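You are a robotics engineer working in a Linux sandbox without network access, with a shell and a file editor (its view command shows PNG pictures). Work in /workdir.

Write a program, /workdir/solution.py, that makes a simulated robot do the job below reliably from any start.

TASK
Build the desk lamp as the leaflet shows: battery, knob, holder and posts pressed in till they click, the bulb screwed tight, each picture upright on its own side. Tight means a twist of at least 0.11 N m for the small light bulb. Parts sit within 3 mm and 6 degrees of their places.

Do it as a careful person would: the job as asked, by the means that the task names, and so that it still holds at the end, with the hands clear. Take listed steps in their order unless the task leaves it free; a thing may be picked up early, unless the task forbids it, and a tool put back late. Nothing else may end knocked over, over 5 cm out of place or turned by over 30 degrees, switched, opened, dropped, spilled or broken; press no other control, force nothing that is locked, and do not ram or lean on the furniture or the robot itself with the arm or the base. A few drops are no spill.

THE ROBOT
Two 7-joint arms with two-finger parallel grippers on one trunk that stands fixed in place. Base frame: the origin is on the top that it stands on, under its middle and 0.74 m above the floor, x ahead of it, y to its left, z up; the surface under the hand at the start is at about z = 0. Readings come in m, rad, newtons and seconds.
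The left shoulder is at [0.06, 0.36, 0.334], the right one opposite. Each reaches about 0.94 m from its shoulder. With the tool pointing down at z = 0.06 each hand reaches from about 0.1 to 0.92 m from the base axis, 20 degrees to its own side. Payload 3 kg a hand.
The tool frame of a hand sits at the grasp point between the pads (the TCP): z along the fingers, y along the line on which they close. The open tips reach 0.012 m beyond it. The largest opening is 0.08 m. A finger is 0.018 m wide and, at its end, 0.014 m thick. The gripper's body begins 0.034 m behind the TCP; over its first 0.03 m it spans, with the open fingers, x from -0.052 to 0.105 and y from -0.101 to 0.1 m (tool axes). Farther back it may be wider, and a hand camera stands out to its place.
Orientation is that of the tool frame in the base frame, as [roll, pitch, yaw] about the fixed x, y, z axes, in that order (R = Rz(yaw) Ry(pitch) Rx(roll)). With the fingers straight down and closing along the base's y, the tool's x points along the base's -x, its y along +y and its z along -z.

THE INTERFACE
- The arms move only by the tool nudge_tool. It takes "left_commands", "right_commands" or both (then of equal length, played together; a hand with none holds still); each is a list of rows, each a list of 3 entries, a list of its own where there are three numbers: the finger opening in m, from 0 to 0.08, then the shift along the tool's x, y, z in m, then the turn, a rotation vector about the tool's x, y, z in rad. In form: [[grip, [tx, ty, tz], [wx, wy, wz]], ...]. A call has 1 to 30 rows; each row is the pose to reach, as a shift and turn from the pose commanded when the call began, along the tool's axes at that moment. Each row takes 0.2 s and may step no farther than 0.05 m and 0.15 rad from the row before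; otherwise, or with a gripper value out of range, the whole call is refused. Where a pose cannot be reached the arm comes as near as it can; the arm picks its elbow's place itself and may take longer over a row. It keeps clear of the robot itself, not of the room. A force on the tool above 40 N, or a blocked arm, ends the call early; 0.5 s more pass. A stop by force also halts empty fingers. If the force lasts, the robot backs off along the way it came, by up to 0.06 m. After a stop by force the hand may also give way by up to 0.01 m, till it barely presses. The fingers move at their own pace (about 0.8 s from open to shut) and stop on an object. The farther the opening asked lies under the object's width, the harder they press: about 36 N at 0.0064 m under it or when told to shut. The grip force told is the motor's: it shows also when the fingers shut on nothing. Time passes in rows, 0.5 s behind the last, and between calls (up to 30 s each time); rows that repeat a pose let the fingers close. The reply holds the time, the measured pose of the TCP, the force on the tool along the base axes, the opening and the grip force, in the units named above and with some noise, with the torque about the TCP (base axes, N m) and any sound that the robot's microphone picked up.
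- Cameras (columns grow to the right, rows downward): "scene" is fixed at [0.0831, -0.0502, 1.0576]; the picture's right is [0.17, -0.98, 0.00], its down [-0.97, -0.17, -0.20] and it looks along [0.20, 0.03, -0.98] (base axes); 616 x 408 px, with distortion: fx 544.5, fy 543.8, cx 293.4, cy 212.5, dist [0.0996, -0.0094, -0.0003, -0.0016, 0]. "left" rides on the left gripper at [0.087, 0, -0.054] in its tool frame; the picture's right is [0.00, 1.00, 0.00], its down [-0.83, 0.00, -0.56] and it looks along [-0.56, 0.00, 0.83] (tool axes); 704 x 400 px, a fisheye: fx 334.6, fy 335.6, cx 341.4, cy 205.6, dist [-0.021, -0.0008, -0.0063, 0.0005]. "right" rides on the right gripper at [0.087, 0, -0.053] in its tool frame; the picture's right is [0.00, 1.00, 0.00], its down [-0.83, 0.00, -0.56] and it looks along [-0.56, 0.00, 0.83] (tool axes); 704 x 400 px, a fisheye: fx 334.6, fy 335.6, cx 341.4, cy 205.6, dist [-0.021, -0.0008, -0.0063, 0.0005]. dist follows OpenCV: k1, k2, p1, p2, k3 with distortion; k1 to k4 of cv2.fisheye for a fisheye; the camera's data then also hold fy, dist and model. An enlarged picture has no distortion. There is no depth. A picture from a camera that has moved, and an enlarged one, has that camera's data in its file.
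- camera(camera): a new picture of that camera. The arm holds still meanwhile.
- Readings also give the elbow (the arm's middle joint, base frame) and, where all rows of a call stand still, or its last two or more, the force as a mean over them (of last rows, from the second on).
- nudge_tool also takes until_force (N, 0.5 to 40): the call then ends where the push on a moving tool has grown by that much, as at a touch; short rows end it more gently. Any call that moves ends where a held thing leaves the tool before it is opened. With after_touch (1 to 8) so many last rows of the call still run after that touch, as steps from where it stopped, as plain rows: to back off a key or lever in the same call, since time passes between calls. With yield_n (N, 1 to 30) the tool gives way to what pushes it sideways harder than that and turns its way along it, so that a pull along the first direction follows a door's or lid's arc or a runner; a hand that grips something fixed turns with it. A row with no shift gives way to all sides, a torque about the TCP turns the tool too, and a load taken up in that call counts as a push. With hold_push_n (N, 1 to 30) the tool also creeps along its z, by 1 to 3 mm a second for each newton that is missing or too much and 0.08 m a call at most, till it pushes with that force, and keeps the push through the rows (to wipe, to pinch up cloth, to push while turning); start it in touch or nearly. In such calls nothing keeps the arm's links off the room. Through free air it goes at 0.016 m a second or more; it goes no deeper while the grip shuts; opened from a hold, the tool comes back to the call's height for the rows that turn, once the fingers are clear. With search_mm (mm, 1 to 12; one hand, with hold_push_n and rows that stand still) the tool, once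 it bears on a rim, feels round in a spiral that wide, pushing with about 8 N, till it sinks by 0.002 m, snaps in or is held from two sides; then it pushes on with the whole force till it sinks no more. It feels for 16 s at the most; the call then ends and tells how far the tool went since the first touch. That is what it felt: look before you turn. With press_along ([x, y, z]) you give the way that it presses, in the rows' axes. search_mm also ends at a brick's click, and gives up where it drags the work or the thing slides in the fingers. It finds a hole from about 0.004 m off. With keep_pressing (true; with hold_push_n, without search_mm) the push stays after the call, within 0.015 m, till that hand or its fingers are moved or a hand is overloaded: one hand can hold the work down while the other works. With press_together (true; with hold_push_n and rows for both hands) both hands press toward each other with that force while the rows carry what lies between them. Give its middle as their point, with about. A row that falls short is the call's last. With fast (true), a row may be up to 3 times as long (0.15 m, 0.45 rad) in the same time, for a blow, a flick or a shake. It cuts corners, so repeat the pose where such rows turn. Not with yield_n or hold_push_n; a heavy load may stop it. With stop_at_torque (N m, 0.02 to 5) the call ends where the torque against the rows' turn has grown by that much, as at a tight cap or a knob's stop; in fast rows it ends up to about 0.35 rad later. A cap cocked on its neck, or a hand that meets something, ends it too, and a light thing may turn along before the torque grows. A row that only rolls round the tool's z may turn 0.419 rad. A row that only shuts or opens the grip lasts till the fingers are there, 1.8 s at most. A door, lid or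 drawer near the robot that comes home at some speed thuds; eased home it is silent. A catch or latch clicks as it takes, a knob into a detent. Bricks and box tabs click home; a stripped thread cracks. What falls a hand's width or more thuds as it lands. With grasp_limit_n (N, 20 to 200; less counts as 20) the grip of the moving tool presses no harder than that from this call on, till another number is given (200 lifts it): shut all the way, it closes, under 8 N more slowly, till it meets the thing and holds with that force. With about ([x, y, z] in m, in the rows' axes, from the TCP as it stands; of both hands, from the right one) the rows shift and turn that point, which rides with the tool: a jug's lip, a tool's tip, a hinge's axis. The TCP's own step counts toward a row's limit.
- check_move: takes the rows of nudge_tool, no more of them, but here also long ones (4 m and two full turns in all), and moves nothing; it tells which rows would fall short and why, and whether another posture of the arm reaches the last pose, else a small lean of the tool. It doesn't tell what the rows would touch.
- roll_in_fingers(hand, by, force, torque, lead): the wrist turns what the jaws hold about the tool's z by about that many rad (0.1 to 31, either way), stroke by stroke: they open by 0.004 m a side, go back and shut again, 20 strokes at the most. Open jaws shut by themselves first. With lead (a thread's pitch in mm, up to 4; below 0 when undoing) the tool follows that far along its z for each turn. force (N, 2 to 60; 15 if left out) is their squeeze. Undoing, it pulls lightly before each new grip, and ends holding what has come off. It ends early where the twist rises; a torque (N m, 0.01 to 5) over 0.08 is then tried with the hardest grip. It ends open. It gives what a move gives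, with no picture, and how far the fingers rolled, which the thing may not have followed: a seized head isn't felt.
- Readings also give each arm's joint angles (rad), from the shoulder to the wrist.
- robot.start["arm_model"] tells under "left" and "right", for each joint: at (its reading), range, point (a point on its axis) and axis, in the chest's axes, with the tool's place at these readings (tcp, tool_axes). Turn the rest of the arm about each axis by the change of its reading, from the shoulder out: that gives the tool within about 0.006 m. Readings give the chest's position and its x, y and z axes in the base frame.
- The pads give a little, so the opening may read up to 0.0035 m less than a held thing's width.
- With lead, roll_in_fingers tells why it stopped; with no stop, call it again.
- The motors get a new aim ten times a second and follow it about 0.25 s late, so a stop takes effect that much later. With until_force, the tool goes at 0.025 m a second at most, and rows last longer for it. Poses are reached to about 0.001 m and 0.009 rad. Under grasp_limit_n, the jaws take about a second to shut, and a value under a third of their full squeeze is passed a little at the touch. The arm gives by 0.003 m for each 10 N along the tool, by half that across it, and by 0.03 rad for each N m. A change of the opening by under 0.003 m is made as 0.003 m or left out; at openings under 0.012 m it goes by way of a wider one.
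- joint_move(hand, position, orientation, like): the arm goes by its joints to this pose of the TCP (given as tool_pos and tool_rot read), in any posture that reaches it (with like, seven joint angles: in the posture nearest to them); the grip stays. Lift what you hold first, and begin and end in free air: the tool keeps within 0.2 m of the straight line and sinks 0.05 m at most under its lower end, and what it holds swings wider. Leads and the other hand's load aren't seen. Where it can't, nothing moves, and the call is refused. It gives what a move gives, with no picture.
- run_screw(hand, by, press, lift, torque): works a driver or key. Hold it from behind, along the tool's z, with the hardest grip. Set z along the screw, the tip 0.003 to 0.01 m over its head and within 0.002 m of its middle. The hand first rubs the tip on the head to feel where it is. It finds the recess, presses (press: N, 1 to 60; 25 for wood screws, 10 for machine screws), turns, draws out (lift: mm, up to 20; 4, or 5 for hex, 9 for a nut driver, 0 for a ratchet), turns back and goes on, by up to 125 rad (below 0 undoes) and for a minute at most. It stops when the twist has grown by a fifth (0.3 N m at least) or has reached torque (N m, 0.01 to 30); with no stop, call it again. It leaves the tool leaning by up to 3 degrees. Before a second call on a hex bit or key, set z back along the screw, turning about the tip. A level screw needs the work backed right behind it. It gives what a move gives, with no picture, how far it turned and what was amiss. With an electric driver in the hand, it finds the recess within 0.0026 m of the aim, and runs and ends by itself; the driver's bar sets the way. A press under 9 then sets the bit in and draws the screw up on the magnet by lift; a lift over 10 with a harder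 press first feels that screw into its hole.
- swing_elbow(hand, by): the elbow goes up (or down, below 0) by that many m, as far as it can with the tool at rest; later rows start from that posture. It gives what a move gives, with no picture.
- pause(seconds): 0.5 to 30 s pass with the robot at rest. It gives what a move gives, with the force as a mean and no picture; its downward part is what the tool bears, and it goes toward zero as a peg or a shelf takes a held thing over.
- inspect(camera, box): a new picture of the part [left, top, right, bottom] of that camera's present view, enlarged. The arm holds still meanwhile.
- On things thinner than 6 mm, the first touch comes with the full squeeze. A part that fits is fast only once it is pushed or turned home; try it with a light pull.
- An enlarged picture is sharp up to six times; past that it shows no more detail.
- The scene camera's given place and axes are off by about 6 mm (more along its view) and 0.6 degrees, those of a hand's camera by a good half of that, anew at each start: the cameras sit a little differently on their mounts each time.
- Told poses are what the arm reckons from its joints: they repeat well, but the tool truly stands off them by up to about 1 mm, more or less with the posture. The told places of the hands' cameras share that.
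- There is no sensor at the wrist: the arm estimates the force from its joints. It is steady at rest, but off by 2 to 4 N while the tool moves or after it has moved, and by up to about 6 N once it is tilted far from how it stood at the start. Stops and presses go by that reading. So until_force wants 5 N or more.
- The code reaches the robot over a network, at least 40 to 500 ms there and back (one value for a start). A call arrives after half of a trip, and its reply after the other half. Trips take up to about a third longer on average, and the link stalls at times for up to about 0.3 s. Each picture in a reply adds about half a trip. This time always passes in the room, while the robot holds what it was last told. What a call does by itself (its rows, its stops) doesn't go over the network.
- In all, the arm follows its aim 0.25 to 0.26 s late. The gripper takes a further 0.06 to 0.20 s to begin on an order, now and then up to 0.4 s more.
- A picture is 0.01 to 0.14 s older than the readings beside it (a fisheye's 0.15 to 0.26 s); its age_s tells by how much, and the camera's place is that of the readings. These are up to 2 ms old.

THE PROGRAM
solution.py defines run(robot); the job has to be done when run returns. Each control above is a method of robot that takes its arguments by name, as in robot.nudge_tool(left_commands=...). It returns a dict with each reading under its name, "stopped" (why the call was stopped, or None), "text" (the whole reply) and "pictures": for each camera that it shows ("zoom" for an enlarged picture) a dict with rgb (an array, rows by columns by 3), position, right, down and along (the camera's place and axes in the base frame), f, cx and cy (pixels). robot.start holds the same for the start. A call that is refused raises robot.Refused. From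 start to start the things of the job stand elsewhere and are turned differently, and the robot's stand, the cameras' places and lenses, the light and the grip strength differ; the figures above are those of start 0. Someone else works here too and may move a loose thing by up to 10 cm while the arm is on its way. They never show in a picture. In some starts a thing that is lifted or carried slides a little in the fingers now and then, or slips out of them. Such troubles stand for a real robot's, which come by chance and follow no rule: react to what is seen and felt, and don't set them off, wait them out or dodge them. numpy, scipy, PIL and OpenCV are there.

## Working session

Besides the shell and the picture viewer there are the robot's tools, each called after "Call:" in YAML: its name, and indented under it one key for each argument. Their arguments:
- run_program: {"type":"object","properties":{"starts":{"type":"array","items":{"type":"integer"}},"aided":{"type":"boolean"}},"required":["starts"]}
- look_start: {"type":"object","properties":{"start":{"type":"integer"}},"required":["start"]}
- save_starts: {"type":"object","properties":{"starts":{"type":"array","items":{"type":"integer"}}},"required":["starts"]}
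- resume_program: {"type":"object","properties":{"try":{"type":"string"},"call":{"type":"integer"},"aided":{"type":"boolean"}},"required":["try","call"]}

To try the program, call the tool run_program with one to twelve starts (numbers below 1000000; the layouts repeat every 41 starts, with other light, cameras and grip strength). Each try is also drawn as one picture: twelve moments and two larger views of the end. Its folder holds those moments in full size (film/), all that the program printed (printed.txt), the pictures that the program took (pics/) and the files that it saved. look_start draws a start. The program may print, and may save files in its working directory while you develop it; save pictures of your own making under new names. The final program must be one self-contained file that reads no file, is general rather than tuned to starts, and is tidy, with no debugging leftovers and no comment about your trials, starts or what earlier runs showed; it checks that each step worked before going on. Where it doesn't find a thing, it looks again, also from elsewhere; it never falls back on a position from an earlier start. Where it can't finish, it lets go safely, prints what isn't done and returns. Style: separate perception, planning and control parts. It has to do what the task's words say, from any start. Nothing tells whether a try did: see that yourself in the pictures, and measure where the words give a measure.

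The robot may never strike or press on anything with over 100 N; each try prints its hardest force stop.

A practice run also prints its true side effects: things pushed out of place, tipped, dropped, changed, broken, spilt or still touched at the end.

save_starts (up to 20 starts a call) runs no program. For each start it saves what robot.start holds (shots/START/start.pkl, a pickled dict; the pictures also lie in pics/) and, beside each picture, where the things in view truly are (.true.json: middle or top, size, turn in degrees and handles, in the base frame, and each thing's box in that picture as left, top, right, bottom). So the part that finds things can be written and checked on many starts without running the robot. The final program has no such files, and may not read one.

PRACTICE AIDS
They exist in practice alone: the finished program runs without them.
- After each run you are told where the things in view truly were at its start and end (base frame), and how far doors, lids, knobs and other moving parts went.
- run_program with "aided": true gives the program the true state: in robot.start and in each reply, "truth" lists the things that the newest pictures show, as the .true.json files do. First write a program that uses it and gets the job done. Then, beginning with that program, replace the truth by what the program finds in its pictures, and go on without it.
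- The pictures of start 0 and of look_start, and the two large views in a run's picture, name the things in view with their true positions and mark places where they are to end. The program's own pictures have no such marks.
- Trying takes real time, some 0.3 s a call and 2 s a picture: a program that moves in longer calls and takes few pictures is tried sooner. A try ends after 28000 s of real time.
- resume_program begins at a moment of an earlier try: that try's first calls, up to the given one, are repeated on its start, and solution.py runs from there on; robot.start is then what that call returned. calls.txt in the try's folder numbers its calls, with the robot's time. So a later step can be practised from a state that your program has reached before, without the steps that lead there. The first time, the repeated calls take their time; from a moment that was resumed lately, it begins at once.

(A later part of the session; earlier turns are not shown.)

```bash
cd /workdir/dev; cat p7_control.py p8_scout.py
```

```text
# ======================================================================================
# Control: moving the arms and taking pictures
# ======================================================================================

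class Setback(Exception):
    """A step didn't work; it may be tried again."""


class Lost(Setback):
    """The named thing isn't where it was believed to be."""

    def __init__(self, name, how="isn't where it was"):
        super().__init__(f"the {name} {how}")
        self.name = name


class OutOfReach(Setback):
    """An arm couldn't follow its rows."""


class Link:
    """The connection to the robot, with its latest readings and the number of clicks heard so far."""

    def __init__(self, robot):
        self.robot, self.reading = robot, robot.start
        self.at_rest, self.clicks = True, 0

    def act(self, control, **arguments):
        try:
            reply = getattr(self.robot, control)(**arguments)
        except self.robot.Refused as refusal:
            raise Setback(f"{control} was refused: {refusal}") from refusal
        self.reading = {**self.reading, **reply}
        self.at_rest = control in ("pause", "inspect")
        self.clicks += any(sound in str(reply.get("heard")) for sound in ("snap", "click"))
        return reply

    def rest(self):
        if not self.at_rest:
            self.act("pause", seconds=0.5)


class Arm:
    """One arm. `aim` is the tool pose from which the robot counts its rows.

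    `part` is what it holds, and `load` that part's shape and pose in the tool frame."""

    WIDE, EMPTY, NO_LIMIT = 0.08, 1.0 * MM, 200

    def __init__(self, link, hand, chain):
        self.link, self.hand, self.chain = link, hand, chain
        self.aim, self.grip = self.pose, self.WIDE
        self.part, self.load, self.held_width = None, None, 0.0

    def read(self, name):
        return self.link.reading[f"{self.hand}_{name}"]

    @property
    def pose(self):
        pose = shift(*self.read("tool_pos"))
        pose[:3, :3] = Rotation.from_euler("xyz", self.read("tool_rot")).as_matrix()
        return pose

    @property
    def joints(self):
        return np.array(self.read("joint angles"))

    @property
    def width(self):
        return self.read("grip_width")

    @property
    def held(self):
        """The load in the room's frame."""
        return Thing(self.load.shape, self.pose @ self.load.pose)

    @property
    def grasp(self):
        return Grasp(inv(self.load.pose), self.width)

    @property
    def bulk(self):
        balls = hand_spheres(self.width)
        return balls if self.load is None else np.vstack([balls, thing_spheres(self.load)])

    @property
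    def fingers(self):
        return [Thing(FINGER, self.pose @ turn(z=side) @ shift(y=self.width / 2)) for side in (0, math.pi)]

    def hold(self, part, pose):
        self.part, self.load, self.held_width = part, Thing(part.shape, pose), self.width

    def forget_load(self):
        self.part = self.load = None

    def check_load(self):
        """Makes sure that what was held is still between the fingers."""
        if self.part and self.width < max(self.held_width - 0.003, self.EMPTY):
            self.link.act("pause", seconds=1.0)
            self.held_width, name = self.width, self.part.name
            if self.width < self.EMPTY:
                self.forget_load()
                raise Lost(name, "slipped out of the fingers")

    def _moved(self, reply, goal, options=()):
        fell_short = "out of reach" in reply["text"]
        self.aim = self.pose if reply["stopped"] or fell_short or "hold_push_n" in options else goal
        self.check_load()
        if fell_short:
            raise OutOfReach(f"the {self.hand} arm fell short")
        if reply["stopped"] and not options:
            raise Setback(reply["stopped"])

    def play(self, poses, **options):
        """Runs the tool through the poses, one row each; tells whether it stopped short, as one of the options asks."""
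        for first in range(0, len(poses), 30):
            batch = poses[first:first + 30]
            steps = [step_of(inv(self.aim) @ pose) for pose in batch]
            rows = [[self.grip, step[:3].tolist(), step[3:].tolist()] for step in steps]
            reply = self.link.act("nudge_tool", **{f"{self.hand}_commands": rows}, **options)
            self._moved(reply, batch[-1], options)
            if reply["stopped"]:
                return True
        return False

    def glide(self, goal, step=0.025, **options):
        """Takes the tool straight to a pose, by `step` a row."""
        move = step_of(inv(self.aim) @ goal)
        count = max(1, math.ceil(np.linalg.norm(move[:3]) / step), math.ceil(np.linalg.norm(move[3:]) / 0.1))
        return self.play([self.aim @ step_pose(move * k / count) for k in range(1, count + 1)], **options)

    def rise(self, height, step=0.025):
        self.glide(shift(z=height) @ self.aim, step)

    def steer(self, goal, step=0.025, **options):
        """Glides from where the tool is measured to be, which takes out what it lags behind its aim."""
        self.link.rest()
        self.aim = self.pose
        return self.glide(goal, step, **options)

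    def home_in(self, goal, tip):
        """Comes down onto a pose from just over it, again and again, till a point that rides with the tool stands true."""
        self.steer(shift(z=0.006) @ goal)
        for _ in range(4):
            self.play([shift(z=height) @ goal for height in (0.006, 0.006, 0.006, 0.003, 0.0)])
            self.link.rest()
            miss = (apply(self.pose, tip) - apply(goal, tip)) * (1, 1, 0)
            if np.linalg.norm(miss) < 0.35 * MM:
                return
            self.aim = shift(*0.7 * miss) @ self.aim

    def relax(self):
        """Takes off whatever push the tool is left with."""
        self.link.rest()
        self.glide(self.pose)

        self.grip = float(np.clip(opening, 0, self.WIDE))
        self.play([self.aim])

    def let_go(self, opening, away):
        self.forget_load()
        self.set_grip(opening)
        self.glide(away)

    def roll(self, angle, twist, lead):
        """Turns what stands between the open fingers along a thread; returns how far, and whether the twist rose."""
        reply = self.link.act("roll_in_fingers", hand=self.hand, by=angle, torque=twist, lead=lead / MM)
        self.aim, self.grip = self.pose, self.width
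        if reply["stopped"] and "twist" not in reply["stopped"]:
            raise Setback(reply["stopped"])
        return reply["fingers rolled"], bool(reply["stopped"])

    def wring(self, angle, squeeze, push):
        """Turns what stands between the open fingers while bearing down on it; returns the twist that was left."""
        opening, self.grip = self.grip, 0.0
        self.play([self.aim], grasp_limit_n=squeeze)
        self.play([self.aim @ turn(z=angle * share) for share in (0, 0, 0, 0, 0, 0.25, 0.5, 0.75, 1)], hold_push_n=push)
        loaded, self.grip = self.read("torque")[2], opening
        self.play([self.aim], grasp_limit_n=self.NO_LIMIT)
        return loaded - self.read("torque")[2]

    def swing(self, stops):
        """Goes by the joints through the postures, in legs short enough to stay on the planned way."""
        for stop in stops:
            start = self.joints
            legs = math.ceil(joint_span(start, stop) / 0.85)
            for q in np.linspace(start, stop, legs + 1)[1:]:
                goal = self.chain.tool_at(q)[0]
                reply = self.link.act("joint_move", hand=self.hand, position=goal[:3, 3].tolist(), like=q.tolist(),
                                      orientation=Rotation.from_matrix(goal[:3, :3]).as_euler("xyz").tolist())
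                self._moved(reply, goal)


class Eye:
    """A hand's camera. `mount` is its pose in the tool frame, put right by calibration."""

    def __init__(self, link, arm):
        self.link, self.arm = link, arm
        self.lens = link.robot.start["pictures"][arm.hand]
        told = shift(*self.lens["position"])
        told[:3, :3] = Rotation.from_matrix(np.c_[self.lens["right"], self.lens["down"], self.lens["along"]]).as_matrix()
        self.mount, self.balance = inv(arm.pose) @ told, None

    def box_round(self, points, margin):
        """The part of the fisheye picture that shows the points (camera frame), with a margin in px."""
        lens, across = self.lens, np.linalg.norm(points[:, :2], axis=1, keepdims=True)
        angle = np.arctan2(across, points[:, 2:])
        bent = angle * (1 + sum(k * angle ** (2 * n + 2) for n, k in enumerate(lens["dist"])))
        pixels = points[:, :2] / np.maximum(across, 1e-9) * bent * (lens["f"], lens["fy"]) + (lens["cx"], lens["cy"])
        size = np.array(lens["rgb"].shape[1::-1])
        low = np.clip(pixels.min(0) - margin, size * (0.15, 0), size * (0.85, 1) - 60)
        high = np.clip(pixels.max(0) + margin, low + 60, size * (0.85, 1))
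        return [int(v) for v in (*low, *high)]

    def snap(self, points, other):
        """A view of the given points of the room, or a wide one; the other arm's hand may be in the way."""
        self.link.rest()
        pose = self.arm.pose @ self.mount
        seen = box(1.4, 1.4, (1, 1)) if points is None else apply(inv(pose), points)
        picture = self.link.act("inspect", camera=self.arm.hand, box=self.box_round(seen, 12))["pictures"]["zoom"]
        view = View(picture, pose, self.balance, [*self.arm.fingers, *other.fingers, Thing(PALM, other.pose)])
        self.balance = view.balance
        return view


class Crew:
    """Both arms with their cameras, and what they know of the room."""

    BUMP = 10.0

    def __init__(self, robot):
        self.link = Link(robot)
        chains = {hand: Chain(robot.start, hand) for hand in HANDS}
        self.arms = {hand: Arm(self.link, hand, chains[hand]) for hand in HANDS}
        self.eyes = {hand: Eye(self.link, self.arms[hand]) for hand in HANDS}
        self.world = World([chain.shoulder for chain in chains.values()])
        self.planner = Planner(self.world, chains)
        self.tactics = Tactics(self.planner)

    def body(self, hand):
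        return self.planner.body(hand, self.arms[hand].joints, self.arms[hand].bulk)[0]

    def travel(self, hand, posture, alone=True):
        """Takes an arm to a posture along a free route; with `alone`, the other arm is parked first."""
        arm, other = self.arms[hand], self.arms[OTHER[hand]]
        if alone:
            self.park(other.hand)
        if np.abs(arm.joints - posture).max() < 0.04:
            return
        route = self.planner.route(hand, arm.joints, posture, arm.bulk, self.body(other.hand))
        if route is None:
            raise Setback(f"the {hand} arm finds no free way")
        if route.rise:
            arm.rise(route.rise, 0.03)
        arm.swing(route.stops)
        if route.fall and arm.glide(shift(z=-route.fall) @ arm.aim, until_force=self.BUMP):
            arm.rise(0.04)
            raise Setback(f"the {hand} hand met something on its way down")

    def return_to(self, hand, tool, posture):
        """Takes the tool to a pose in free air: straight if it is near, else by way of a posture near that pose."""
        distance, angle = gap(self.arms[hand].pose, tool)
        if distance > 0.06 or angle > 0.1:
            self.travel(hand, posture)
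        self.arms[hand].steer(tool)

    def park(self, hand):
        self.travel(hand, self.planner.homes[hand], alone=False)

    def look(self, hand, points=None):
        view = self.eyes[hand].snap(points, self.arms[OTHER[hand]])
        for arm in self.arms.values():
            arm.check_load()
        return view

    def vantages(self, hand, cameras, alone=True):
        other = None if alone else self.body(OTHER[hand])
        return self.tactics.vantages(hand, cameras, self.eyes[hand].mount, self.arms[hand].bulk, other)


# ======================================================================================
# Control: looking round, and keeping track of things
# ======================================================================================

UNSURVEYED = Shape(Solid(box((100, 800), 1100, (0, 270))),
                   bulk=[box((100, 560), 1100, (0, 135)), box((560, 800), 1100, (0, 270))])
LOOSE = {"base": BASE, "stand": FULL_STAND, "rack": FULL_RACK, "roof": ROOF,
         "battery": BATTERY, "knob": KNOB, "holder": HOLDER, "bulb": BULB}
# Hand, the place that it looks at, and the azimuth and slant of its view.
SURVEYS = [
    [("right", (0.33, -0.25), 0.0, 0.0), ("right", (0.43, -0.05), 0.0, 0.2),
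     ("left", (0.43, 0.1), 0.0, 0.2), ("left", (0.33, 0.33), 0.0, 0.0)],
    [("left", (0.2, 0.1), -1.6, 0.3), ("right", (0.2, -0.1), 1.6, 0.3),
     ("right", (0.42, -0.3), -1.2, 0.4), ("left", (0.42, 0.3), 1.2, 0.4)]]


class Scout:
    """Takes the cameras to where they are needed and puts what they show into the world."""

    def __init__(self, crew):
        self.crew, self.world = crew, crew.world

    def wide_views(self, survey):
        """Views of the table from high up; a hand that holds something leaves its share to the other."""
        views = []
        for hand, (x, y), azimuth, slant in survey:
            hand = OTHER[hand] if self.crew.arms[hand].part else hand
            cameras = [camera_pose((x, y, 0), distance, azimuth + more, slant)
                       for distance in (0.55, 0.5) for more in (0, 0.4, -0.4)]
            for _, _, posture in self.crew.vantages(hand, cameras)[:1]:
                self.crew.travel(hand, posture)
                views.append(self.crew.look(hand))
        return views

    def search_table(self, shapes, needed):
        """Looks for the named shapes, from more sides if a needed one is missing; returns those found and the views."""
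        views, found = [], {}
        for survey in SURVEYS:
            views += self.wide_views(survey)
            found |= find_things(views, {n: s for n, s in shapes.items() if n not in found}, list(found.values()))
            if not (missing := [name for name in needed if name not in found]):
                return found, views
        raise Setback(f"not found: {', '.join(missing)}")

    def survey(self):
        """Calibrates the cameras on the lamp's base, then finds everything on the table."""
        self.world.put("unsurveyed", Thing(UNSURVEYED, np.eye(4)))
        for arm in self.crew.arms.values():
            arm.glide(shift(-0.05, 0, max(0.42 - arm.pose[2, 3], 0)) @ arm.aim, 0.045)
        base = self.search_table({"base": BASE}, ["base"])[0]["base"]
        for hand in HANDS:
            base = self.calibrate(hand, base)
        found, views = self.search_table(LOOSE, LOOSE)
        for name, thing in found.items():
            self.world.put(name, Thing(thing.shape.kind, thing.pose))
        for name, place in zip(POST_NAMES, STAND_PLACES):
            self.world.put(name, Thing(POST, found["stand"].pose @ shift(*np.array(place) * MM)), "stand")
        self.world.right_wall = (right_edge(views) or self.world.right_wall) + 0.005
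        if leaflet := find_leaflet(views):
            self.world.put("leaflet", leaflet)
        self.read_rack()
        self.world.take("unsurveyed")

    def resurvey(self, part, berths):
        """Looks over the table again, for what has gone astray and for whatever else has been moved.

        `berths` are the places that the part at hand may have fallen into, as poses in their carriers' frames."""
        world = self.world
        if part.name in world.astray:
            world.take(part.name)
        shapes = {name: shape if name == "rack" else world.whole(name).shape
                  for name, shape in LOOSE.items() if name in world.things and not world.carriers[name]}
        found, views = self.search_table(shapes, world.astray & shapes.keys())
        for name, thing in found.items():
            before = world.things[name]
            end_for_end = name == "rack" and thing.pose[:3, 0] @ before.pose[:3, 0] < 0
            pose = thing.pose @ turn(z=math.pi * end_for_end)
            if name in world.astray or np.linalg.norm(apply(pose, before.shape.corners) - before.corners, axis=1).min() > 0.008:
                world.move(name, pose)
        if part.name in world.astray and not self.in_berth(part, berths):
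            self.track_down(part, views)
        world.astray.clear()

    def in_berth(self, part, berths):
        """Looks whether a lost part stands in one of its berths."""
        for carrier, local in reversed(berths.items()):
            thing = Thing(part.shape, self.world.things[carrier].pose @ local)
            for view in self.close_views(thing, (0.55, 0.55)):
                pose, match = in_seat(view, thing, self.world.others(), LODGED)
                if match > 0.35 and np.linalg.norm((pose - thing.pose)[:2, 3]) < 0.008:
                    self.world.put(part.name, thing, carrier)
                    return True
        return False

    def track_down(self, part, views):
        """Follows up what wide views show of a lost part with close ones, and makes out how it lies."""
        known, best = self.world.others(), Find(0.0, None)
        for survey in ([], SURVEYS[1]):
            for lead in leads(self.wide_views(survey) or views, part.shape, known)[:3]:
                if close := list(self.close_views(lead, (0.05, 0.55, 0.55))):
                    best = max(best, study(close, lead, known), key=lambda find: find.score)
                if best.score > 0.6:
                    break
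            if best.score > 0.45:
                return self.world.put(part.name, best.thing)
        raise Setback(f"the {part.name} isn't to be found")

    def close_views(self, thing, slants, taken=()):
        """Yields a view of a thing at each slant, from sides that differ from each other and from the cameras `taken`."""
        for slant in slants:
            cameras = [camera_pose(thing.middle, 0.2 + thing.shape.radius + farther, azimuth, slant + more)
                       for azimuth in np.arange(-3, 3.2, 0.4) for farther, more in ((0, 0), (0.06, -0.2))]
            options = [(cost + 3 * self.crew.tactics.hidden_share(camera[:3, 3], thing) + 5 * camera[2, 3]
                        - 2 * min([0.8] + [np.linalg.norm(camera[:3, 2] - other[:3, 2]) for other in taken]), hand, posture)
                       for hand in HANDS for cost, camera, posture in self.crew.vantages(hand, cameras)]
            for _, hand, posture in sorted(options, key=lambda option: option[0])[:1]:
                self.crew.travel(hand, posture)
                view = self.crew.look(hand, grown(thing, 0.025))
                taken = [*taken, view.pose]
                yield view

    def calibrate(self, hand, base):
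        """Views the base from several sides and corrects the camera's mount by it; returns the base as measured."""
        cameras = [camera_pose(base.middle, distance, azimuth, slant) for azimuth in np.arange(-3, 3.2, 0.4)
                   for distance, slant in ((0.3, 0.05), (0.3, 0.35), (0.33, 0.6))]
        vantages, views = self.crew.vantages(hand, cameras), []
        for count in (4, 3, 3):
            chosen = []
            for _ in range(min(count, len(vantages))):
                taken = [view.pose for view in views] + [camera for _, camera, _ in chosen]
                novelty = [min([gap(camera, c)[1] + 5 * gap(camera, c)[0] for c in taken], default=0) - 1.5 * cost
                           for cost, camera, _ in vantages]
                chosen.append(vantages.pop(int(np.argmax(novelty))))
            for _, _, posture in sorted(chosen, key=lambda vantage: vantage[2][6]):
                self.crew.travel(hand, posture)
                views.append(self.crew.look(hand, base.corners))
            if result := calibrate(views, base):
                self.crew.eyes[hand].mount = self.crew.eyes[hand].mount @ result[0]
                return Thing(BASE, result[1])
        raise Setback(f"the {hand} camera can't be calibrated")

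    def read_rack(self):
        """Looks at the panels' faces to tell which is which."""
        rack, views = self.world.things["rack"], []
        cameras = [camera_pose(rack.middle, 0.42, yaw_of(rack.pose) + side + more, slant)
                   for side in (-math.pi / 2, math.pi / 2) for more in (0, 0.35, -0.35) for slant in (0.5, 0.75)]
        options = [(cost + camera[2, 3] * 5, hand, posture) for hand in HANDS
                   for cost, camera, posture in self.crew.vantages(hand, cameras)]
        for _, hand, posture in sorted(options, key=lambda option: option[0])[:4]:
            self.crew.travel(hand, posture)
            views.append(self.crew.look(hand, rack.corners))
            rack = Thing(RACK, refine(views, rack, rack.pose, NEARLY, 0.005)[0])
            if panels := panels_in(rack, views):
                self.world.put("rack", rack)
                for name, thing in panels.items():
                    self.world.put(name, thing, "rack")
                return
        raise Setback("the panels can't be told apart")

    def locate(self, hand, name):
        """Measures, from where the hand is, a thing that should be near its known pose."""
        world, arm = self.world, self.crew.arms[hand]
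        name = "rack" if world.carriers[name] == "rack" else name
        if name in ("base", "rack"):
            world.move(name, flat_pose(*world.things[name].pose[:2, 3], yaw_of(world.things[name].pose)))
        with_it = POST_NAMES if name == "base" and set(POST_NAMES) <= set(world.riders(name)) else []
        thing = joined(*[world.things[each] for each in (name, *with_it)])
        blockers = world.others(name, *with_it) + ([arm.held] if arm.part else [])
        pose, match = settle(self.crew.look(hand, thing.corners), thing, NEARLY, 0.004, blockers)
        if match < 0.55 and thing.shape in STANCES and not world.carriers[name] and name != "rack":
            view = self.crew.look(hand, thing.middle + box(*[0.1 + thing.shape.radius] * 2, 0.02))
            find = spot(view, thing.shape, thing.middle, 0.06, blockers)
            if find.score > 0.5:
                closer = settle(self.crew.look(hand, find.thing.corners), find.thing, NEARLY, 0.003, blockers)
                pose, match = closer if closer[1] > match else (pose, match)
        if match < 0.3:
            raise Lost(name)
        world.move(name, pose)

    def gauge(self, hand):
        """Measures how the hand's load sits in its fingers; tells whether it could be made out."""
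        arm = self.crew.arms[hand]
        view = self.crew.look(hand, grown(arm.held, 0.004 + 0.2 * arm.load.shape.radius))
        pose, match = in_fingers(view, arm.held, arm.pose)
        if match > 0.3:
            arm.load.pose = inv(arm.pose) @ pose
        return match > 0.3

    def confirm(self, hand, name):
        """Makes sure that a part that was let go is in its seat; returns by how much its highest corner stands proud."""
        thing, others = self.world.things[name], self.world.others(name)
        first = self.crew.look(hand, grown(thing, 0.012))
        for view in itertools.chain([first], self.close_views(thing, (0.5, 0.5), [first.pose])):
            pose, match = in_seat(view, thing, others)
            off = inv(thing.pose) @ pose
            if match > 0.35 and np.linalg.norm(off[:2, 3]) < 0.0025 and gap(thing.pose, pose)[1] < 0.1:
                return off[2, 3] + max(0.0, lean_of(off) - 0.02) * np.linalg.norm(thing.shape.high[:2])
        self.world.take(name)
        raise Lost(name, "doesn't stand at its seat")
```

```bash
cd /workdir/dev; cat p9_build.py; cat x_debug.py
```

```text
# ======================================================================================
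# Control: building the lamp
# ======================================================================================

TOUCH = 8.0


class Fitting:
    """One attempt to make a held part fast in its seat; `aside` moves the aim off the seat by a little."""

    PRESS, TIGHT, LEAD, THREAD = 32.0, 0.11, 2.8 * MM, 5 * math.pi
    MOUTH, HOME = 2.5 * MM, 2.0 * MM

    def __init__(self, crew, scout, part, reach, aside):
        self.crew, self.scout, self.part, self.reach, self.aside = crew, scout, part, reach, aside
        self.world, self.arm = crew.world, crew.arms[reach.hand]
        self.seat = inv(self.world.things["base"].pose) @ reach.pose
        self.clicks_before, self.turned, self.fast, self.tool = crew.link.clicks, 0.0, False, reach.tool

    @property
    def place(self):
        return self.world.things["base"].pose @ self.seat

    @property
    def proud(self):
        return (inv(self.place) @ self.arm.held.pose)[2, 3]

    @property
    def at_rim(self):
        return self.proud > self.part.entry - self.MOUTH

    @property
    def clicked(self):
        return self.crew.link.clicks > self.clicks_before

    def over(self, height):
        """The tool pose that holds the part at a height over its seat."""
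        return shift(z=height) @ self.place @ self.aside @ inv(self.arm.load.pose)

    def gauge_panel(self):
        """Measures a panel where its lower end, which is hard to tell from the base's wood, shows against the table."""
        near = max(np.array([(35.5, 0, 3), (-35.5, 0, 3)]) * MM, key=lambda end: apply(self.arm.load.pose, end)[0])
        self.arm.glide(self.crew.tactics.backdrop(self.reach, apply(self.arm.load.pose, near)))
        self.scout.gauge(self.arm.hand)
        self.arm.glide(self.reach.before, 0.015)

    def line_up(self):
        """Brings the part to just over its seat; False if a close look shows that the reach has to be planned anew."""
        arm, part = self.arm, self.part
        self.crew.travel(arm.hand, self.reach.posture)
        if part.fit == "slide":
            self.gauge_panel()
        for height in (0.016, 0.008):
            self.scout.locate(arm.hand, "base")
            if part.fit != "slide":
                self.scout.gauge(arm.hand)
            distance, angle = gap(self.over(self.reach.short), self.reach.tool)
            if distance > 0.008 or angle > 0.1:
                return False
            if arm.steer(self.over(part.entry + height), until_force=TOUCH):
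                arm.rise(0.02)
                raise Setback(f"the {part.name} met something over its seat")
        arm.home_in(self.over(part.entry + 0.002), arm.load.pose[:3, 3])
        return True

    def lower(self):
        """Lowers the part till it bears: slowly through the mouth and over the last stretch."""
        entry, end = self.part.entry, self.reach.short - 0.002
        heights = [*np.arange(entry + 0.001, entry - 0.004, -0.0012), *np.arange(entry - 0.005, 0.012, -0.008),
                   *np.arange(min(entry - 0.005, 0.01), end, -0.002), end]
        for _ in range(3):
            rest = [self.over(height) for height in heights if height < self.proud or height == end]
            if not self.arm.play(rest, until_force=TOUCH) or self.part.fit != "slide" or self.at_rim or self.proud < self.HOME:
                return

    def draw_back(self, distance):
        if distance:
            self.arm.glide(shift(*-distance * self.place[:3, 0]) @ self.arm.aim, 0.001)

    def insert(self, feel):
        """Lowers the part and presses what has to click; with `feel`, it first feels round for the way in."""
        arm, fit, short = self.arm, self.part.fit, self.reach.short
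        self.clicks_before = self.crew.link.clicks
        self.lower()
        if feel and fit in ("click", "loose") and self.at_rim and not self.clicked:
            arm.play([arm.aim] * 5, hold_push_n=12.0, search_mm=2.5, press_along=(-arm.pose[2, :3]).tolist())
        if fit == "click" and not self.clicked:
            arm.relax()
            self.draw_back(self.part.draw)
            arm.glide(shift(z=short - 0.012 - self.proud) @ arm.aim, 0.0015, until_force=self.PRESS * (0.6 if short else 1))
        arm.relax()
        if fit in ("click", "loose") and not self.clicked:
            self.scout.gauge(arm.hand)
        still_out = {"click": self.part.entry - 0.0015, "screw": 0.011, "slide": 0.012, "loose": 0.004}[fit]
        if self.proud > still_out and not (fit == "click" and self.clicked):
            arm.rise(self.part.entry + 0.012 - self.proud)
            raise Setback(f"the {self.part.name} didn't go in")

    def release(self):
        self.tool, self.fast = self.arm.aim, self.part.fit in ("slide", "loose") or self.part.fit == "click" and self.clicked
        self.world.put(self.part.name, Thing(self.part.shape, self.place), "base")
        self.arm.let_go(self.reach.grasp.opening, shift(z=0.06) @ self.tool)

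    def over_globe(self, height=0.0):
        """The tool pose, upright and turned as the hand is now, from which the bulb is screwed."""
        x, y, z = apply(self.place, (0, 0, 0.048 + height))
        return flat_pose(x, y, yaw_of(self.arm.pose @ FINGERS_DOWN), z) @ FINGERS_DOWN

    def straddle_globe(self):
        """Brings the open fingers round the globe and back to where a stroke begins; returns that stroke's length."""
        arm = self.arm
        if arm.steer(self.over_globe(), until_force=2 * TOUCH):
            arm.rise(0.05)
            raise Setback("the fingers don't get round the bulb")
        first, length = self.crew.tactics.stroke(arm.hand, arm.joints, self.over_globe(), arm.grip)
        with suppress(OutOfReach):
            arm.glide(self.over_globe() @ turn(z=first))
        arm.steer(self.over_globe())
        return length

    def screw(self):
        """Runs the bulb down its thread, then tightens it under a push that keeps the light base from turning along."""
        arm, stopped, firm = self.arm, False, 0
        arm.grip = 0.05
        arm.steer(self.over_globe(0.04))
        while not stopped and (free_run := self.THREAD - 1.2 - self.turned) > 0.1:
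            rolled, stopped = arm.roll(min(self.straddle_globe(), free_run), self.TIGHT, self.LEAD)
            self.turned += rolled
        for _ in range(14):
            angle = min(self.straddle_globe(), 0.37)
            firm = firm + 1 if arm.wring(angle, squeeze=28.0, push=13.0) > 2 * self.TIGHT else 0
            self.turned += angle
            self.fast = firm >= (1 if self.turned > self.THREAD + 0.2 else 4)
            if self.fast:
                break
        arm.rise(0.06)

    def press_home(self):
        """Presses a part that is all but in its seat down with a fingertip."""
        arm, tool, clicks = self.arm, self.tool, self.crew.link.clicks
        tip = np.array([np.clip(-0.3 * tool[2, 0], -0.009, 0.009), 0.005, 0.012])
        on_top = shift(*apply(self.place, (self.part.draw, 0, self.part.shape.high[2])) - apply(tool, tip)) @ tool
        arm.steer(shift(z=0.04) @ on_top)
        arm.set_grip(0.0)
        arm.steer(shift(z=-0.002) @ on_top, until_force=TOUCH)
        self.draw_back(2 * self.part.draw)
        arm.steer(shift(z=-0.014) @ arm.aim, 0.002, until_force=self.PRESS if self.part.fit == "click" else 12.0)
        arm.rise(0.05)
        arm.set_grip(0.04)
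        self.fast = self.crew.link.clicks > clicks

    def make_sure(self):
        """Screws or presses the part home unless it is fast, and looks whether it is down; tells whether it is."""
        arm, part = self.arm, self.part
        for _ in range(3):
            if not self.fast:
                self.crew.return_to(arm.hand, shift(z=0.06) @ self.tool, self.reach.posture)
                self.scout.locate(arm.hand, "base")
                self.screw() if part.fit == "screw" else self.press_home()
            self.scout.locate(arm.hand, "base")
            proud = self.scout.confirm(arm.hand, part.name)
            if self.fast and self.turned > 0.9 * self.THREAD or proud < self.HOME and (self.fast or part.fit != "screw"):
                return True
            self.fast = False
        self.world.put(part.name, Thing(part.shape, shift(z=proud) @ self.place))
        return False


class Builder:
    """Brings part after part from where it lies to its seat."""

    PATIENCE, STEPS_A_PART = 12, 40
    FEELING = [(0, 0), (0, 0), (0, 0), (1, 0), (-1, 0), (0, 1), (0, -1), (2, 0), (-2, 0)]

    def __init__(self, robot):
        self.crew = Crew(robot)
        self.scout = Scout(self.crew)
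        self.world, self.tactics, self.arms = self.crew.world, self.crew.tactics, self.crew.arms
        self.misses, self.source, self.berths, self.fitting = 0, None, {}, None

    @property
    def holder(self):
        """The arm that holds a part, or None."""
        return next((arm for arm in self.arms.values() if arm.part), None)

    def close_on(self, arm, part, grasp, pose):
        """Goes straight in to the grasp, shuts the fingers and makes sure that the part is between them."""
        tool = pose @ grasp.pose
        arm.grip = grasp.opening
        if arm.steer(tool @ shift(z=-0.035), until_force=TOUCH) or arm.steer(tool, until_force=TOUCH):
            grazed = gap(arm.pose, tool)[0] < 0.0025
            arm.glide(arm.aim @ shift(z=-0.001 if grazed else -0.04))
            if not grazed:
                raise Lost(part.name, "or something else was in the fingers' way")
        arm.set_grip(0.0)
        arm.link.rest()
        if not max(grasp.width - 0.0036, arm.EMPTY) < arm.width < grasp.width + 0.002:
            arm.let_go(grasp.opening, tool @ shift(z=-0.06))
            raise Lost(part.name, "didn't come to lie between the fingers")
        in_hand = inv(arm.pose) @ pose
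        in_hand[1, 3] -= apply(in_hand, grasp.pose[:3, 3])[1]
        arm.hold(part, in_hand)

    def pick(self, part, reach):
        """Picks the part up, unless a close look shows that the reach has to be planned anew."""
        arm = self.arms[reach.hand]
        self.crew.travel(reach.hand, reach.posture)
        arm.set_grip(reach.grasp.gape)
        self.scout.locate(reach.hand, part.name)
        pose = self.world.things[part.name].pose
        distance, angle = gap(pose @ reach.grasp.pose, reach.tool)
        if distance < 0.005 and angle < 0.1 and self.tactics.feasible([replace(reach, pose=pose)], [part.name]):
            self.close_on(arm, part, reach.grasp, pose)
            self.source = pose, self.world.carriers[part.name]
            self.world.take(part.name)
            arm.rise(0.045, 0.012)

    def put_down(self, part, reach):
        arm = self.arms[reach.hand]
        self.crew.travel(reach.hand, reach.posture)
        self.scout.gauge(reach.hand)
        if gap(reach.pose @ inv(arm.load.pose), reach.pose @ reach.grasp.pose)[0] > 0.004:
            return
        arm.steer(shift(z=reach.short - 0.5 * MM) @ reach.pose @ inv(arm.load.pose), until_force=6.0)
        self.world.put(part.name, Thing(part.shape, reach.pose), self.source[1] if reach.pose is self.source[0] else None)
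        arm.let_go(reach.grasp.opening, arm.aim @ shift(z=-0.06))

    def hand_over(self, part, give, take):
        giver, taker = self.arms[give.hand], self.arms[take.hand]
        self.crew.travel(give.hand, give.posture)
        giver.steer(give.tool)
        self.crew.travel(take.hand, take.posture, alone=False)
        taker.set_grip(take.grasp.gape)
        self.scout.gauge(give.hand)
        view = self.crew.look(take.hand, grown(giver.held, 0.008))
        pose, match = in_fingers(view, giver.held, giver.pose, IN_OTHER_HAND)
        pose = pose if match > 0.3 else giver.held.pose
        distance, angle = gap(pose @ take.grasp.pose, take.tool)
        giver.load.pose = inv(giver.pose) @ pose
        if distance < 0.008 and angle < 0.12 and self.tactics.clearance(giver.grasp, take.grasp) > 2 * MM:
            self.close_on(taker, part, take.grasp, pose)
            giver.let_go(give.grasp.opening, giver.aim @ shift(z=-0.06))

    def seat(self, part, reach):
        """Lines the part up over its seat, lowers it in and lets go."""
        x, y = np.array(self.FEELING[self.misses % len(self.FEELING)]) * MM
        fitting = Fitting(self.crew, self.scout, part, reach, shift(x * (2 if part.fit == "slide" else 1) + part.draw / 3, y))
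        self.fitting, self.berths["base"] = fitting, fitting.seat
        if fitting.line_up():
            self.misses += 1
            fitting.insert(feel=self.misses % 2 == 0)
            fitting.release()

    def shove(self, reach, push):
        """Pushes the base along the table with open fingers."""
        arm = self.arms[reach.hand]
        self.crew.travel(reach.hand, reach.posture)
        arm.set_grip(arm.WIDE)
        self.scout.locate(reach.hand, "base")
        base = self.world.things["base"]
        if gap(base.pose @ reach.grasp.pose, reach.tool)[0] > 0.005:
            return
        if not arm.steer(reach.tool, until_force=TOUCH):
            arm.glide(shift(*push + 0.009 * unit(push)) @ arm.aim, 0.003, until_force=20.0)
            pushed = (arm.pose[:3, 3] - reach.tool[:3, 3]) @ unit(push) - 0.009
            self.world.move("base", shift(*max(pushed, 0) * unit(push)) @ base.pose)
            arm.glide(shift(*-0.006 * unit(push)) @ arm.aim)
        arm.rise(0.06)
        self.scout.locate(reach.hand, "base")

    def way_back(self, arm):
        """A reach that puts the arm's load back where it was taken from, or None."""
        return cheapest(self.tactics.laying(arm.part, arm.hand, arm.grasp, [self.source[0]]))

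    def advance(self, part):
        """Takes the part one step toward its seat."""
        arm, finals = self.holder, self.tactics.final_grasps(part)
        if arm is None:
            step, reaches = self.pick, [self.tactics.pick(part, self.world.things[part.name].pose, finals).reach]
            if reaches[0] is None and (shove := self.tactics.shove(part)):
                return self.shove(*shove)
        elif reach := cheapest(self.tactics.seatings(part, arm.hand, [arm.grasp])):
            step, reaches = self.seat, [reach]
        elif meeting := self.tactics.meeting(part, arm.hand, arm.grasp, finals):
            step, reaches = self.hand_over, meeting
        else:
            step, reaches = self.put_down, [self.tactics.resting_place(part, arm.hand, arm.grasp, finals) or self.way_back(arm)]
        if reaches[0] is None:
            raise Setback(f"there is no way on with the {part.name}")
        try:
            step(part, *reaches)
        except Setback:
            self.tactics.tried += reaches
            raise

    def is_seated(self, part):
        return self.world.carriers.get(part.name) == "base"

    def fit(self, part):
        """Works at one part till it is seated; looks over the table again when things go astray or setbacks pile up."""
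        self.misses, self.tactics.tried, self.berths = 0, [], {}
        if carrier := self.world.carriers[part.name]:
            self.berths[carrier] = inv(self.world.things[carrier].pose) @ self.world.things[part.name].pose
        setbacks, doubtful = 0, False
        for _ in range(self.STEPS_A_PART):
            try:
                if self.world.astray or doubtful:
                    doubtful = False
                    self.scout.resurvey(part, self.berths)
                if not self.is_seated(part):
                    self.advance(part)
                elif self.fitting.make_sure():
                    return
                else:
                    raise Setback(f"the {part.name} stands proud")
            except Setback as setback:
                print(f"Setback: {setback}")
                setbacks += 1
                doubtful = setbacks % 4 == 3
                if isinstance(setback, Lost) and not (self.holder and setback.name == part.name):
                    self.world.astray.add(setback.name)
                if setbacks == self.PATIENCE:
                    break
        raise Setback(f"the {part.name} couldn't be fitted")

    def build(self):
        for attempts_left in (2, 1, 0):
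            try:
                self.scout.survey()
                break
            except Setback as setback:
                print(f"Setback: {setback}")
                if not attempts_left:
                    raise
        for part in STEPS:
            self.fit(part)

    def withdraw(self):
        """Puts down whatever is still held and takes both hands clear."""
        for _ in range(3):
            try:
                if arm := self.holder:
                    if reach := self.way_back(arm):
                        self.put_down(arm.part, reach)
                for hand in HANDS:
                    self.crew.park(hand)
                if not self.holder:
                    return
            except Setback as setback:
                print(f"Setback: {setback}")


def run(robot):
    builder = Builder(robot)
    try:
        builder.build()
        print("The lamp is built.")
    except Setback as setback:
        undone = ", ".join(part.name for part in STEPS if not builder.is_seated(part))
        print(f"Stopped, because {setback}. Not fitted: {undone}.")
    builder.withdraw()


# ---- development hooks (not part of the final program) ----
import pickle, time, sys, traceback, os
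np.set_printoptions(precision=2, suppress=True, linewidth=170)
_D = dict(calls=0, fits=0, crew=None, t0=time.time())
_logf = open('log.txt', 'w', buffering=1); _print0 = print
def print(*a, **k):
    _print0(*a, **k, file=_logf)
    if str(a[0]).startswith(('Stopped', 'The lamp')): _print0(*a)
def _who(n=2):
    f = sys._getframe(n); names = []
    while f and len(names) < 6:
        if f.f_code.co_name not in ('act', 'play', 'glide', 'steer', 'swing', '_act', 'rise', '_moved', 'rest', 'set_grip', '<genexpr>', '<module>', 'run', '_run', 'wrapper'): names.append(f.f_code.co_name)
        f = f.f_back
    return names[0] if names else ''
_act0 = Link.act
def _act(self, control, **a):
    _D['calls'] += 1
    r = _act0(self, control, **a)
    if r.get('truth'):
        with open('truth.pkl', 'ab') as f: pickle.dump((_D['calls'], r['truth']), f)
    if control == 'inspect':
        if r.get('heard'): print('     heard at inspect', r['heard'])
        return r
    hand = a.get('hand') or ('left' if 'left_commands' in a else 'right' if 'right_commands' in a else _D.get('hand', 'left'))
    _D['hand'] = hand
    extra = {k: v[:60] if isinstance(v, str) else v for k, v in r.items() if k not in _D.setdefault('keys', set(self.robot.start)) and k not in ('truth',) and 'mean force' not in k and 'joints allow' not in k and not k.startswith('stop')}
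    opts = {k: v for k, v in a.items() if k not in ('left_commands', 'right_commands', 'position', 'orientation', 'like', 'hand', 'seconds')}
    rows = a.get(hand + '_commands')
    print('%4d %6.1f %-9s %-5s %-10s' % (_D['calls'], r['clock'], _who(), hand, control[:10]), np.array(r[hand + '_tool_pos']) * 1e3, 'F', np.array(r[hand + '_force']).round(1),
          'Mz %.2f w %.1f g %.0f' % (r[hand + '_torque'][2], r[hand + '_grip_width'] * 1e3, r[hand + '_grasp_force']),
          ('rows %d %s' % (len(rows), np.r_[rows[-1][1], rows[-1][2]] * 1e3)) if rows else '', opts or '', extra or '', (r['stopped'] or '').replace('the force on the tool changed by as much as was asked', 'force').split('; the commanded')[0])
    with open('texts.txt', 'a') as f: f.write('--- %d %s\n%s\n' % (_D['calls'], control, r['text']))
    return r
Link.act = _act
_snap0 = Eye.snap
def _snap(self, *a, **k):
    v = _snap0(self, *a, **k); v.call = _D['calls']; v.hand = self.arm.hand; v.tool = self.arm.pose
    return v
Eye.snap = _snap
def _name(shape):
    for k, v in list(globals().items()) + list(PANELS.items()):
        if v is shape: return k
    return shape.pieces and [(type(p).__name__, p.points, p.colour, p.traced) for p in shape.pieces]
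_refine0 = refine
def refine(views, thing, frame, spread, reach, blockers=()):
    pose, match = _refine0(views, thing, frame, spread, reach, blockers)
    who = sys._getframe(1).f_code.co_name
    who = sys._getframe(2).f_code.co_name if who == 'settle' else who
    if who not in ('respin', 'spot', 'find_leaflet', 'in_fingers', 'in_seat', 'study'): _record(who, views, thing, frame, spread, reach, blockers, pose, match)
    return pose, match
_inf0 = in_fingers
def in_fingers(view, held, tool, spread=IN_HAND):
    pose, match = _inf0(view, held, tool, spread); _record('gauge' if spread is IN_HAND else 'taker', [view], held, tool, spread, .002, [], pose, match); return pose, match
_ins0 = in_seat
def in_seat(view, thing, blockers, spread=SEATED):
    pose, match = _ins0(view, thing, blockers, spread); _record('confirm' if spread is SEATED else 'berth', [view], thing, thing.pose, spread, .003, blockers, pose, match); return pose, match
_study0 = study
def study(views, lead, known):
    t0 = time.process_time(); find = _study0(views, lead, known); print('     study score %.2f at' % find.score, find.thing.middle * 1e3, 'z axis', find.thing.pose[:3, 2], '%.0fs' % (time.process_time() - t0))
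    for v in views: _record('study', [v], lead, lead.pose, TUMBLED, .005, known, find.thing.pose, match_of(v, lead.shape, find.thing.pose, known))
    return find
_leads0 = leads
def leads(views, shape, known):
    t0 = time.process_time(); out = _leads0(views, shape, known); print('     leads', [(t.middle[:2] * 1e3).round().tolist() for t in out[:6]], '%.0fs' % (time.process_time() - t0)); return out
def _record(who, views, thing, frame, spread, reach, blockers, pose, match):
        _D['fits'] += 1; v = views[-1]
        d = step_of(inv(frame) @ pose @ inv(thing.pose) @ frame)
        print('     fit %d (call %d) %s %s match %.2f moved' % (_D['fits'], v.call, who, str(_name(thing.shape))[:8], match), d * 1e3)
        with open('fits.pkl', 'ab') as f:
            pickle.dump(dict(n=_D['fits'], call=v.call, who=who, shape=_name(thing.shape), prior=thing.pose, pose=pose, frame=frame, spread=spread, reach=reach, match=match,
                             blockers=[(_name(b.shape), b.pose) for b in blockers], hands=[(_name(b.shape), b.pose) for b in v.hands], cam=v.pose, f=v.f, c=v.centre, tool=v.tool,
                             balance=v.balance, jpg=cv2.imencode('.jpg', v.rgb, [cv2.IMWRITE_JPEG_QUALITY, 97])[1]), f)
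_wide0 = Scout.wide_views
def _wide(self, survey):
    vs = _wide0(self, survey)
    for v in vs:
        with open('wide.pkl', 'ab') as f:
            pickle.dump(dict(call=v.call, hands=[(_name(b.shape), b.pose) for b in v.hands], cam=v.pose, f=v.f, c=v.centre, balance=v.balance, jpg=cv2.imencode('.jpg', v.rgb, [cv2.IMWRITE_JPEG_QUALITY, 97])[1]), f)
    return vs
Scout.wide_views = _wide
_run0 = run
def run(robot):
    try: _run0(robot)
    except Exception:
        print('Error', traceback.format_exc()); _print0(traceback.format_exc()[-600:])
    print('===== end after call', _D['calls'], 'cpu %.0f real %.0f' % (time.process_time(), time.time() - _D['t0']))
_fit0 = Builder.fit
def _fit(self, part):
    _D['crew'] = self.crew
    c = self.crew
    print('=====', part.name, 'after call', _D['calls'], 'cpu %.0f real %.0f' % (time.process_time(), time.time() - _D['t0']))
    state = dict(things={n: (_name(t.shape), t.pose) for n, t in c.world.things.items()}, carriers=dict(c.world.carriers), wall=c.world.right_wall, calls=_D['calls'],
                 eyes={h: (e.mount, e.balance, {k: v for k, v in e.lens.items()}) for h, e in c.eyes.items()}, start={k: v for k, v in c.link.robot.start.items() if k != 'pictures'} if 'start' not in _D else _D['start'],
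                 grips={h: a.grip for h, a in c.arms.items()}, part=part.name)
    pickle.dump(state, open('state_%s.pkl' % part.name.replace(' ', ''), 'wb'))
    return _fit0(self, part)
Builder.fit = _fit
def _shape(n): return PANELS[n] if n in PANELS else globals()[n]
def restore(robot, path):
    st = pickle.load(open(path, 'rb')); _D['start'] = st['start']; _D['calls'] = st['calls']
    now = dict(robot.start)
    robot.start.setdefault('arm_model', st['start']['arm_model'])
    robot.start['pictures'] = {h: st['eyes'][h][2] for h in HANDS}
    for k, v in st['start'].items(): robot.start.setdefault(k, v)
    b = Builder(robot); c = b.crew
    c.link.act('pause', seconds=.5)
    for h in HANDS:
        c.eyes[h].mount, c.eyes[h].balance, _ = st['eyes'][h]; c.arms[h].grip = st['grips'][h]; c.arms[h].aim = c.arms[h].pose
    for n, (s, p) in st['things'].items(): c.world.put(n, Thing(_shape(s), p), st['carriers'][n])
    c.world.right_wall = st['wall']
    return b, [p.name for p in STEPS].index(st['part'])
```

```bash
cd /workdir/dev; cp -r ../dev/p*.py bak1/ 2>/dev/null; mkdir -p bak2; cp p*.py bak2/; cat ed.py dw.py resume.sh log.sh; cat x_drop.py; ls ../runs | tail -30
```

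```text
def sub(f,*pairs):
    s=open('/workdir/dev/'+f).read()
    for a,b in pairs:
        assert s.count(a)==1,(f,a,s.count(a))
        s=s.replace(a,b)
    open('/workdir/dev/'+f,'w').write(s)
def cut(f,first,last,new):
    """replace from the text `first` up to (not including) the text `last` (None: the end)"""
    s=open('/workdir/dev/'+f).read()
    assert s.count(first)==1,(f,first,s.count(first))
    a=s.index(first); b=len(s) if last is None else s.index(last,a+1)
    open('/workdir/dev/'+f,'w').write(s[:a]+new+s[b:])
import pickle,json,sys,time,glob
for _f in ['p0_geo','p1_shapes','p2_kit','p3_vision','p4_find','p5_plan','p6_moves']: exec(open(f'/workdir/dev/{_f}.py').read())
np.set_printoptions(precision=2,suppress=True,linewidth=170)
def _shape(n): return Shape(*[globals()[t](p/MM,c,tr) for t,p,c,tr in n]) if isinstance(n,list) else PANELS[n] if n in PANELS else globals()[n]
def state(path):
    st=pickle.load(open(path,'rb')); C={h:Chain(st['start'],h) for h in HANDS}; W=World([c.shoulder for c in C.values()])
    for n,(s,p) in st['things'].items(): W.put(n,Thing(_shape(s),p),st['carriers'][n])
    W.right_wall=st['wall']; return W,Tactics(Planner(W,C))
def plot(W,balls=None,f='/workdir/tmp/a.png',k=800):
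    im=np.full((int(.9*k),int(1.3*k),3),255,'u1'); px=lambda p:np.c_[(.65-p[:,1])*k,(.82-p[:,0])*k].astype(np.int32)
    for P,b in W.boxes()[2:]:
        c=apply(P,b); cv2.polylines(im,[cv2.convexHull(px(c))],True,(0,0,0) if c[:,2].max()>.05 else (0,140,0),1)
    for n,t in W.things.items(): cv2.putText(im,n,tuple(px(t.middle[None])[0].tolist()),0,.35,(200,0,0))
    if balls is not None:
        for b in balls: cv2.circle(im,tuple(px(b[None,:3])[0].tolist()),int(b[3]*k),(0,0,255),1)
    if f: cv2.imwrite(f,im)
    return im
PART={p.name:p for p in STEPS}
def fits(run):
    out=[]
    with open(f'/workdir/runs/{run}/fits.pkl','rb') as f:
        while True:
            try: out.append(pickle.load(f))
            except EOFError: return {o['n']:o for o in out}
def fview(o):
    return View(dict(rgb=cv2.imdecode(o['jpg'],1),f=o['f'],cx=o['c'][0],cy=o['c'][1]),o['cam'],o['balance'],[Thing(_shape(n),p) for n,p in o['hands']])
def fblock(o): return [Thing(_shape(n),p) for n,p in o['blockers']]
def G(im,gam=.55): return (255*(im[...,::-1]/255.)**gam).astype('u1')
def draw(v,items,im=None):
    im=G(v.rgb).copy() if im is None else im
    for shape,pose,b in items:
        L=outline(v,shape,inv(v.pose)@pose,b,500)
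        for p,r in zip(L.pixels,L.rim): cv2.circle(im,tuple((p*16).round().astype(int)),14,(0,255,255) if r else (255,0,255),-1,cv2.LINE_AA,4)
    return im
def tile(ims,cols,w=None):
    if w: ims=[cv2.resize(i,(w,int(w*i.shape[0]/i.shape[1])),interpolation=cv2.INTER_AREA) for i in ims]
    H=max(i.shape[0] for i in ims); Wd=max(i.shape[1] for i in ims); ims=[np.pad(i,((0,H-i.shape[0]),(0,Wd-i.shape[1]),(0,0))) for i in ims]
    while len(ims)%cols: ims.append(ims[0]*0)
    cv2.imwrite('/workdir/tmp/a.png',np.vstack([np.hstack(ims[i:i+cols]) for i in range(0,len(ims),cols)]))
def show(run,ns,cols=3,w=520):
    F=fits(run); ims=[]
    for n in ns:
        o=F[n]; v=fview(o); im=draw(v,[(_shape(o['shape']),o['pose'],fblock(o))]); cv2.putText(im,'%d %s %.2f'%(n,o['who'],o['match']),(8,28),0,.9,(255,255,255),2); ims.append(im)
    tile(ims,cols,w)
if __name__=='__main__' and len(sys.argv)>2 and sys.argv[0].endswith('dw.py'): show(sys.argv[1],eval(sys.argv[2]),*map(int,sys.argv[3:]))
#!/bin/bash
# usage: resume.sh run part [last-part] [extra files]   -> builds a solution that goes on from the saved state
cd /workdir/dev; run=$1; part=$2; last=$3; shift 3
cat > /tmp/x_resume.py <<EOF
def run(robot):
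    builder, k = restore(robot, '/workdir/runs/$run/state_$part.pkl')
    for part in STEPS[k:]:
        builder.fit(part)
        if part.name.replace(' ', '') == '$last': break
    pickle.dump(0, open('end.pkl', 'wb'))
    try: Builder.fit(builder, STEPS[STEPS.index(part) + 1]) if False else None
    except Exception: pass
    for hand in HANDS: builder.crew.park(hand)
EOF
./build.sh x_debug.py /tmp/x_resume.py "$@"
python3 -c "
import pickle; print('resume at call', pickle.load(open('/workdir/runs/$run/state_$part.pkl','rb'))['calls'])"
#!/bin/bash
# usage: log.sh run first-call last-call     (or: log.sh run  -> setbacks only)
f=/workdir/runs/$1/log.txt; [ -f $f ] || f=/workdir/runs/$1/printed.txt
if [ -z "$2" ]; then awk '/^ *[0-9]+ +[0-9.]+ /{c=$1} /^Setback|^=====|Error/{ if ($0!=p) printf "[%s] %s; ", c, ($1=="=====" ? $2 $3 : $0); p=$0}' $f | sed 's/Setback: //g; s/after//g' | cut -c1-${W:-900}; echo; exit; fi
awk -v a=$2 -v b=$3 '/^ *[0-9]+ +[0-9.]+ /{c=$1} c>=a && c<=b' $f | grep -v "${X:-joint_move.*g [0-9]* *$\|pause}" | sed -E 's/nudge_tool //; s/stopped in row ([0-9]+) \((left|right) hand\): /STOP\1 /g; s/the force on the tool changed by as much as was asked[^{]*/force /; s/\{.STOP[^,}]*//; s/ +/ /g; s/\[ /[/g; s/until_force/uf/; s/([0-9]\.[0-9])[0-9]+([] ])/\1\2/3g' | cut -c1-${W:-190}
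# development only: lets each part fall once, to practise finding it again
_rng = None
_pick0 = Builder.pick
_dropped = set()
def _pick(self, part, reach):
    global _rng
    _pick0(self, part, reach); arm = self.holder
    if _rng is None: _rng = np.random.default_rng(int(abs(self.world.things['base'].pose[0, 3]) * 1e3) + SEED)
    if arm and part.name not in _dropped and part.name in DROPS:
        _dropped.add(part.name); h = _rng.choice(HEIGHTS); side = _rng.normal(size=2) * _rng.choice([0.002, 0.02]) * (h > 0.03 and 1 or 0.3)
        print('===== DROP', part.name, 'from', h + .045, side)
        if h: arm.rise(h)
        goal = shift(*np.clip(side, -.03, .03), 0.01) @ arm.aim @ turn(y=_rng.normal() * .04); s = step_of(inv(arm.aim) @ goal); w = min(arm.width + .012, .08)
        self.crew.link.act('nudge_tool', **{arm.hand + '_commands': [[w, (s[:3] * k / 4).tolist(), (s[3:] * k / 4).tolist()] for k in (1, 2, 3, 4, 4, 4)]})
        arm.aim = goal; arm.set_grip(0.0)
Builder.pick = _pick
_fit1 = Builder.fit
def _fit2(self, part):
    try: _fit1(self, part)
    except Setback as e:
        print('===== FAILED', part.name, e); _print0('FAILED', part.name); self.world.astray.clear()
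        if self.holder: raise
Builder.fit = _fit2
DROPS = [p.name for p in STEPS]; HEIGHTS = [0, 0, 0.04, 0.12]; SEED = 0
021_start0
021_start1
021_start3
021_start9
022_start0
023_start1
023_start2
023_start3
023_start4
024_start2
025_start2
026_start5
027_start10
027_start11
027_start2
027_start6
027_start7
027_start8
028_start0
028_start12
028_start13
028_start14
028_start15
028_start16
028_start17
028_start18
028_start19
028_start9
029_start18
030_start18
```

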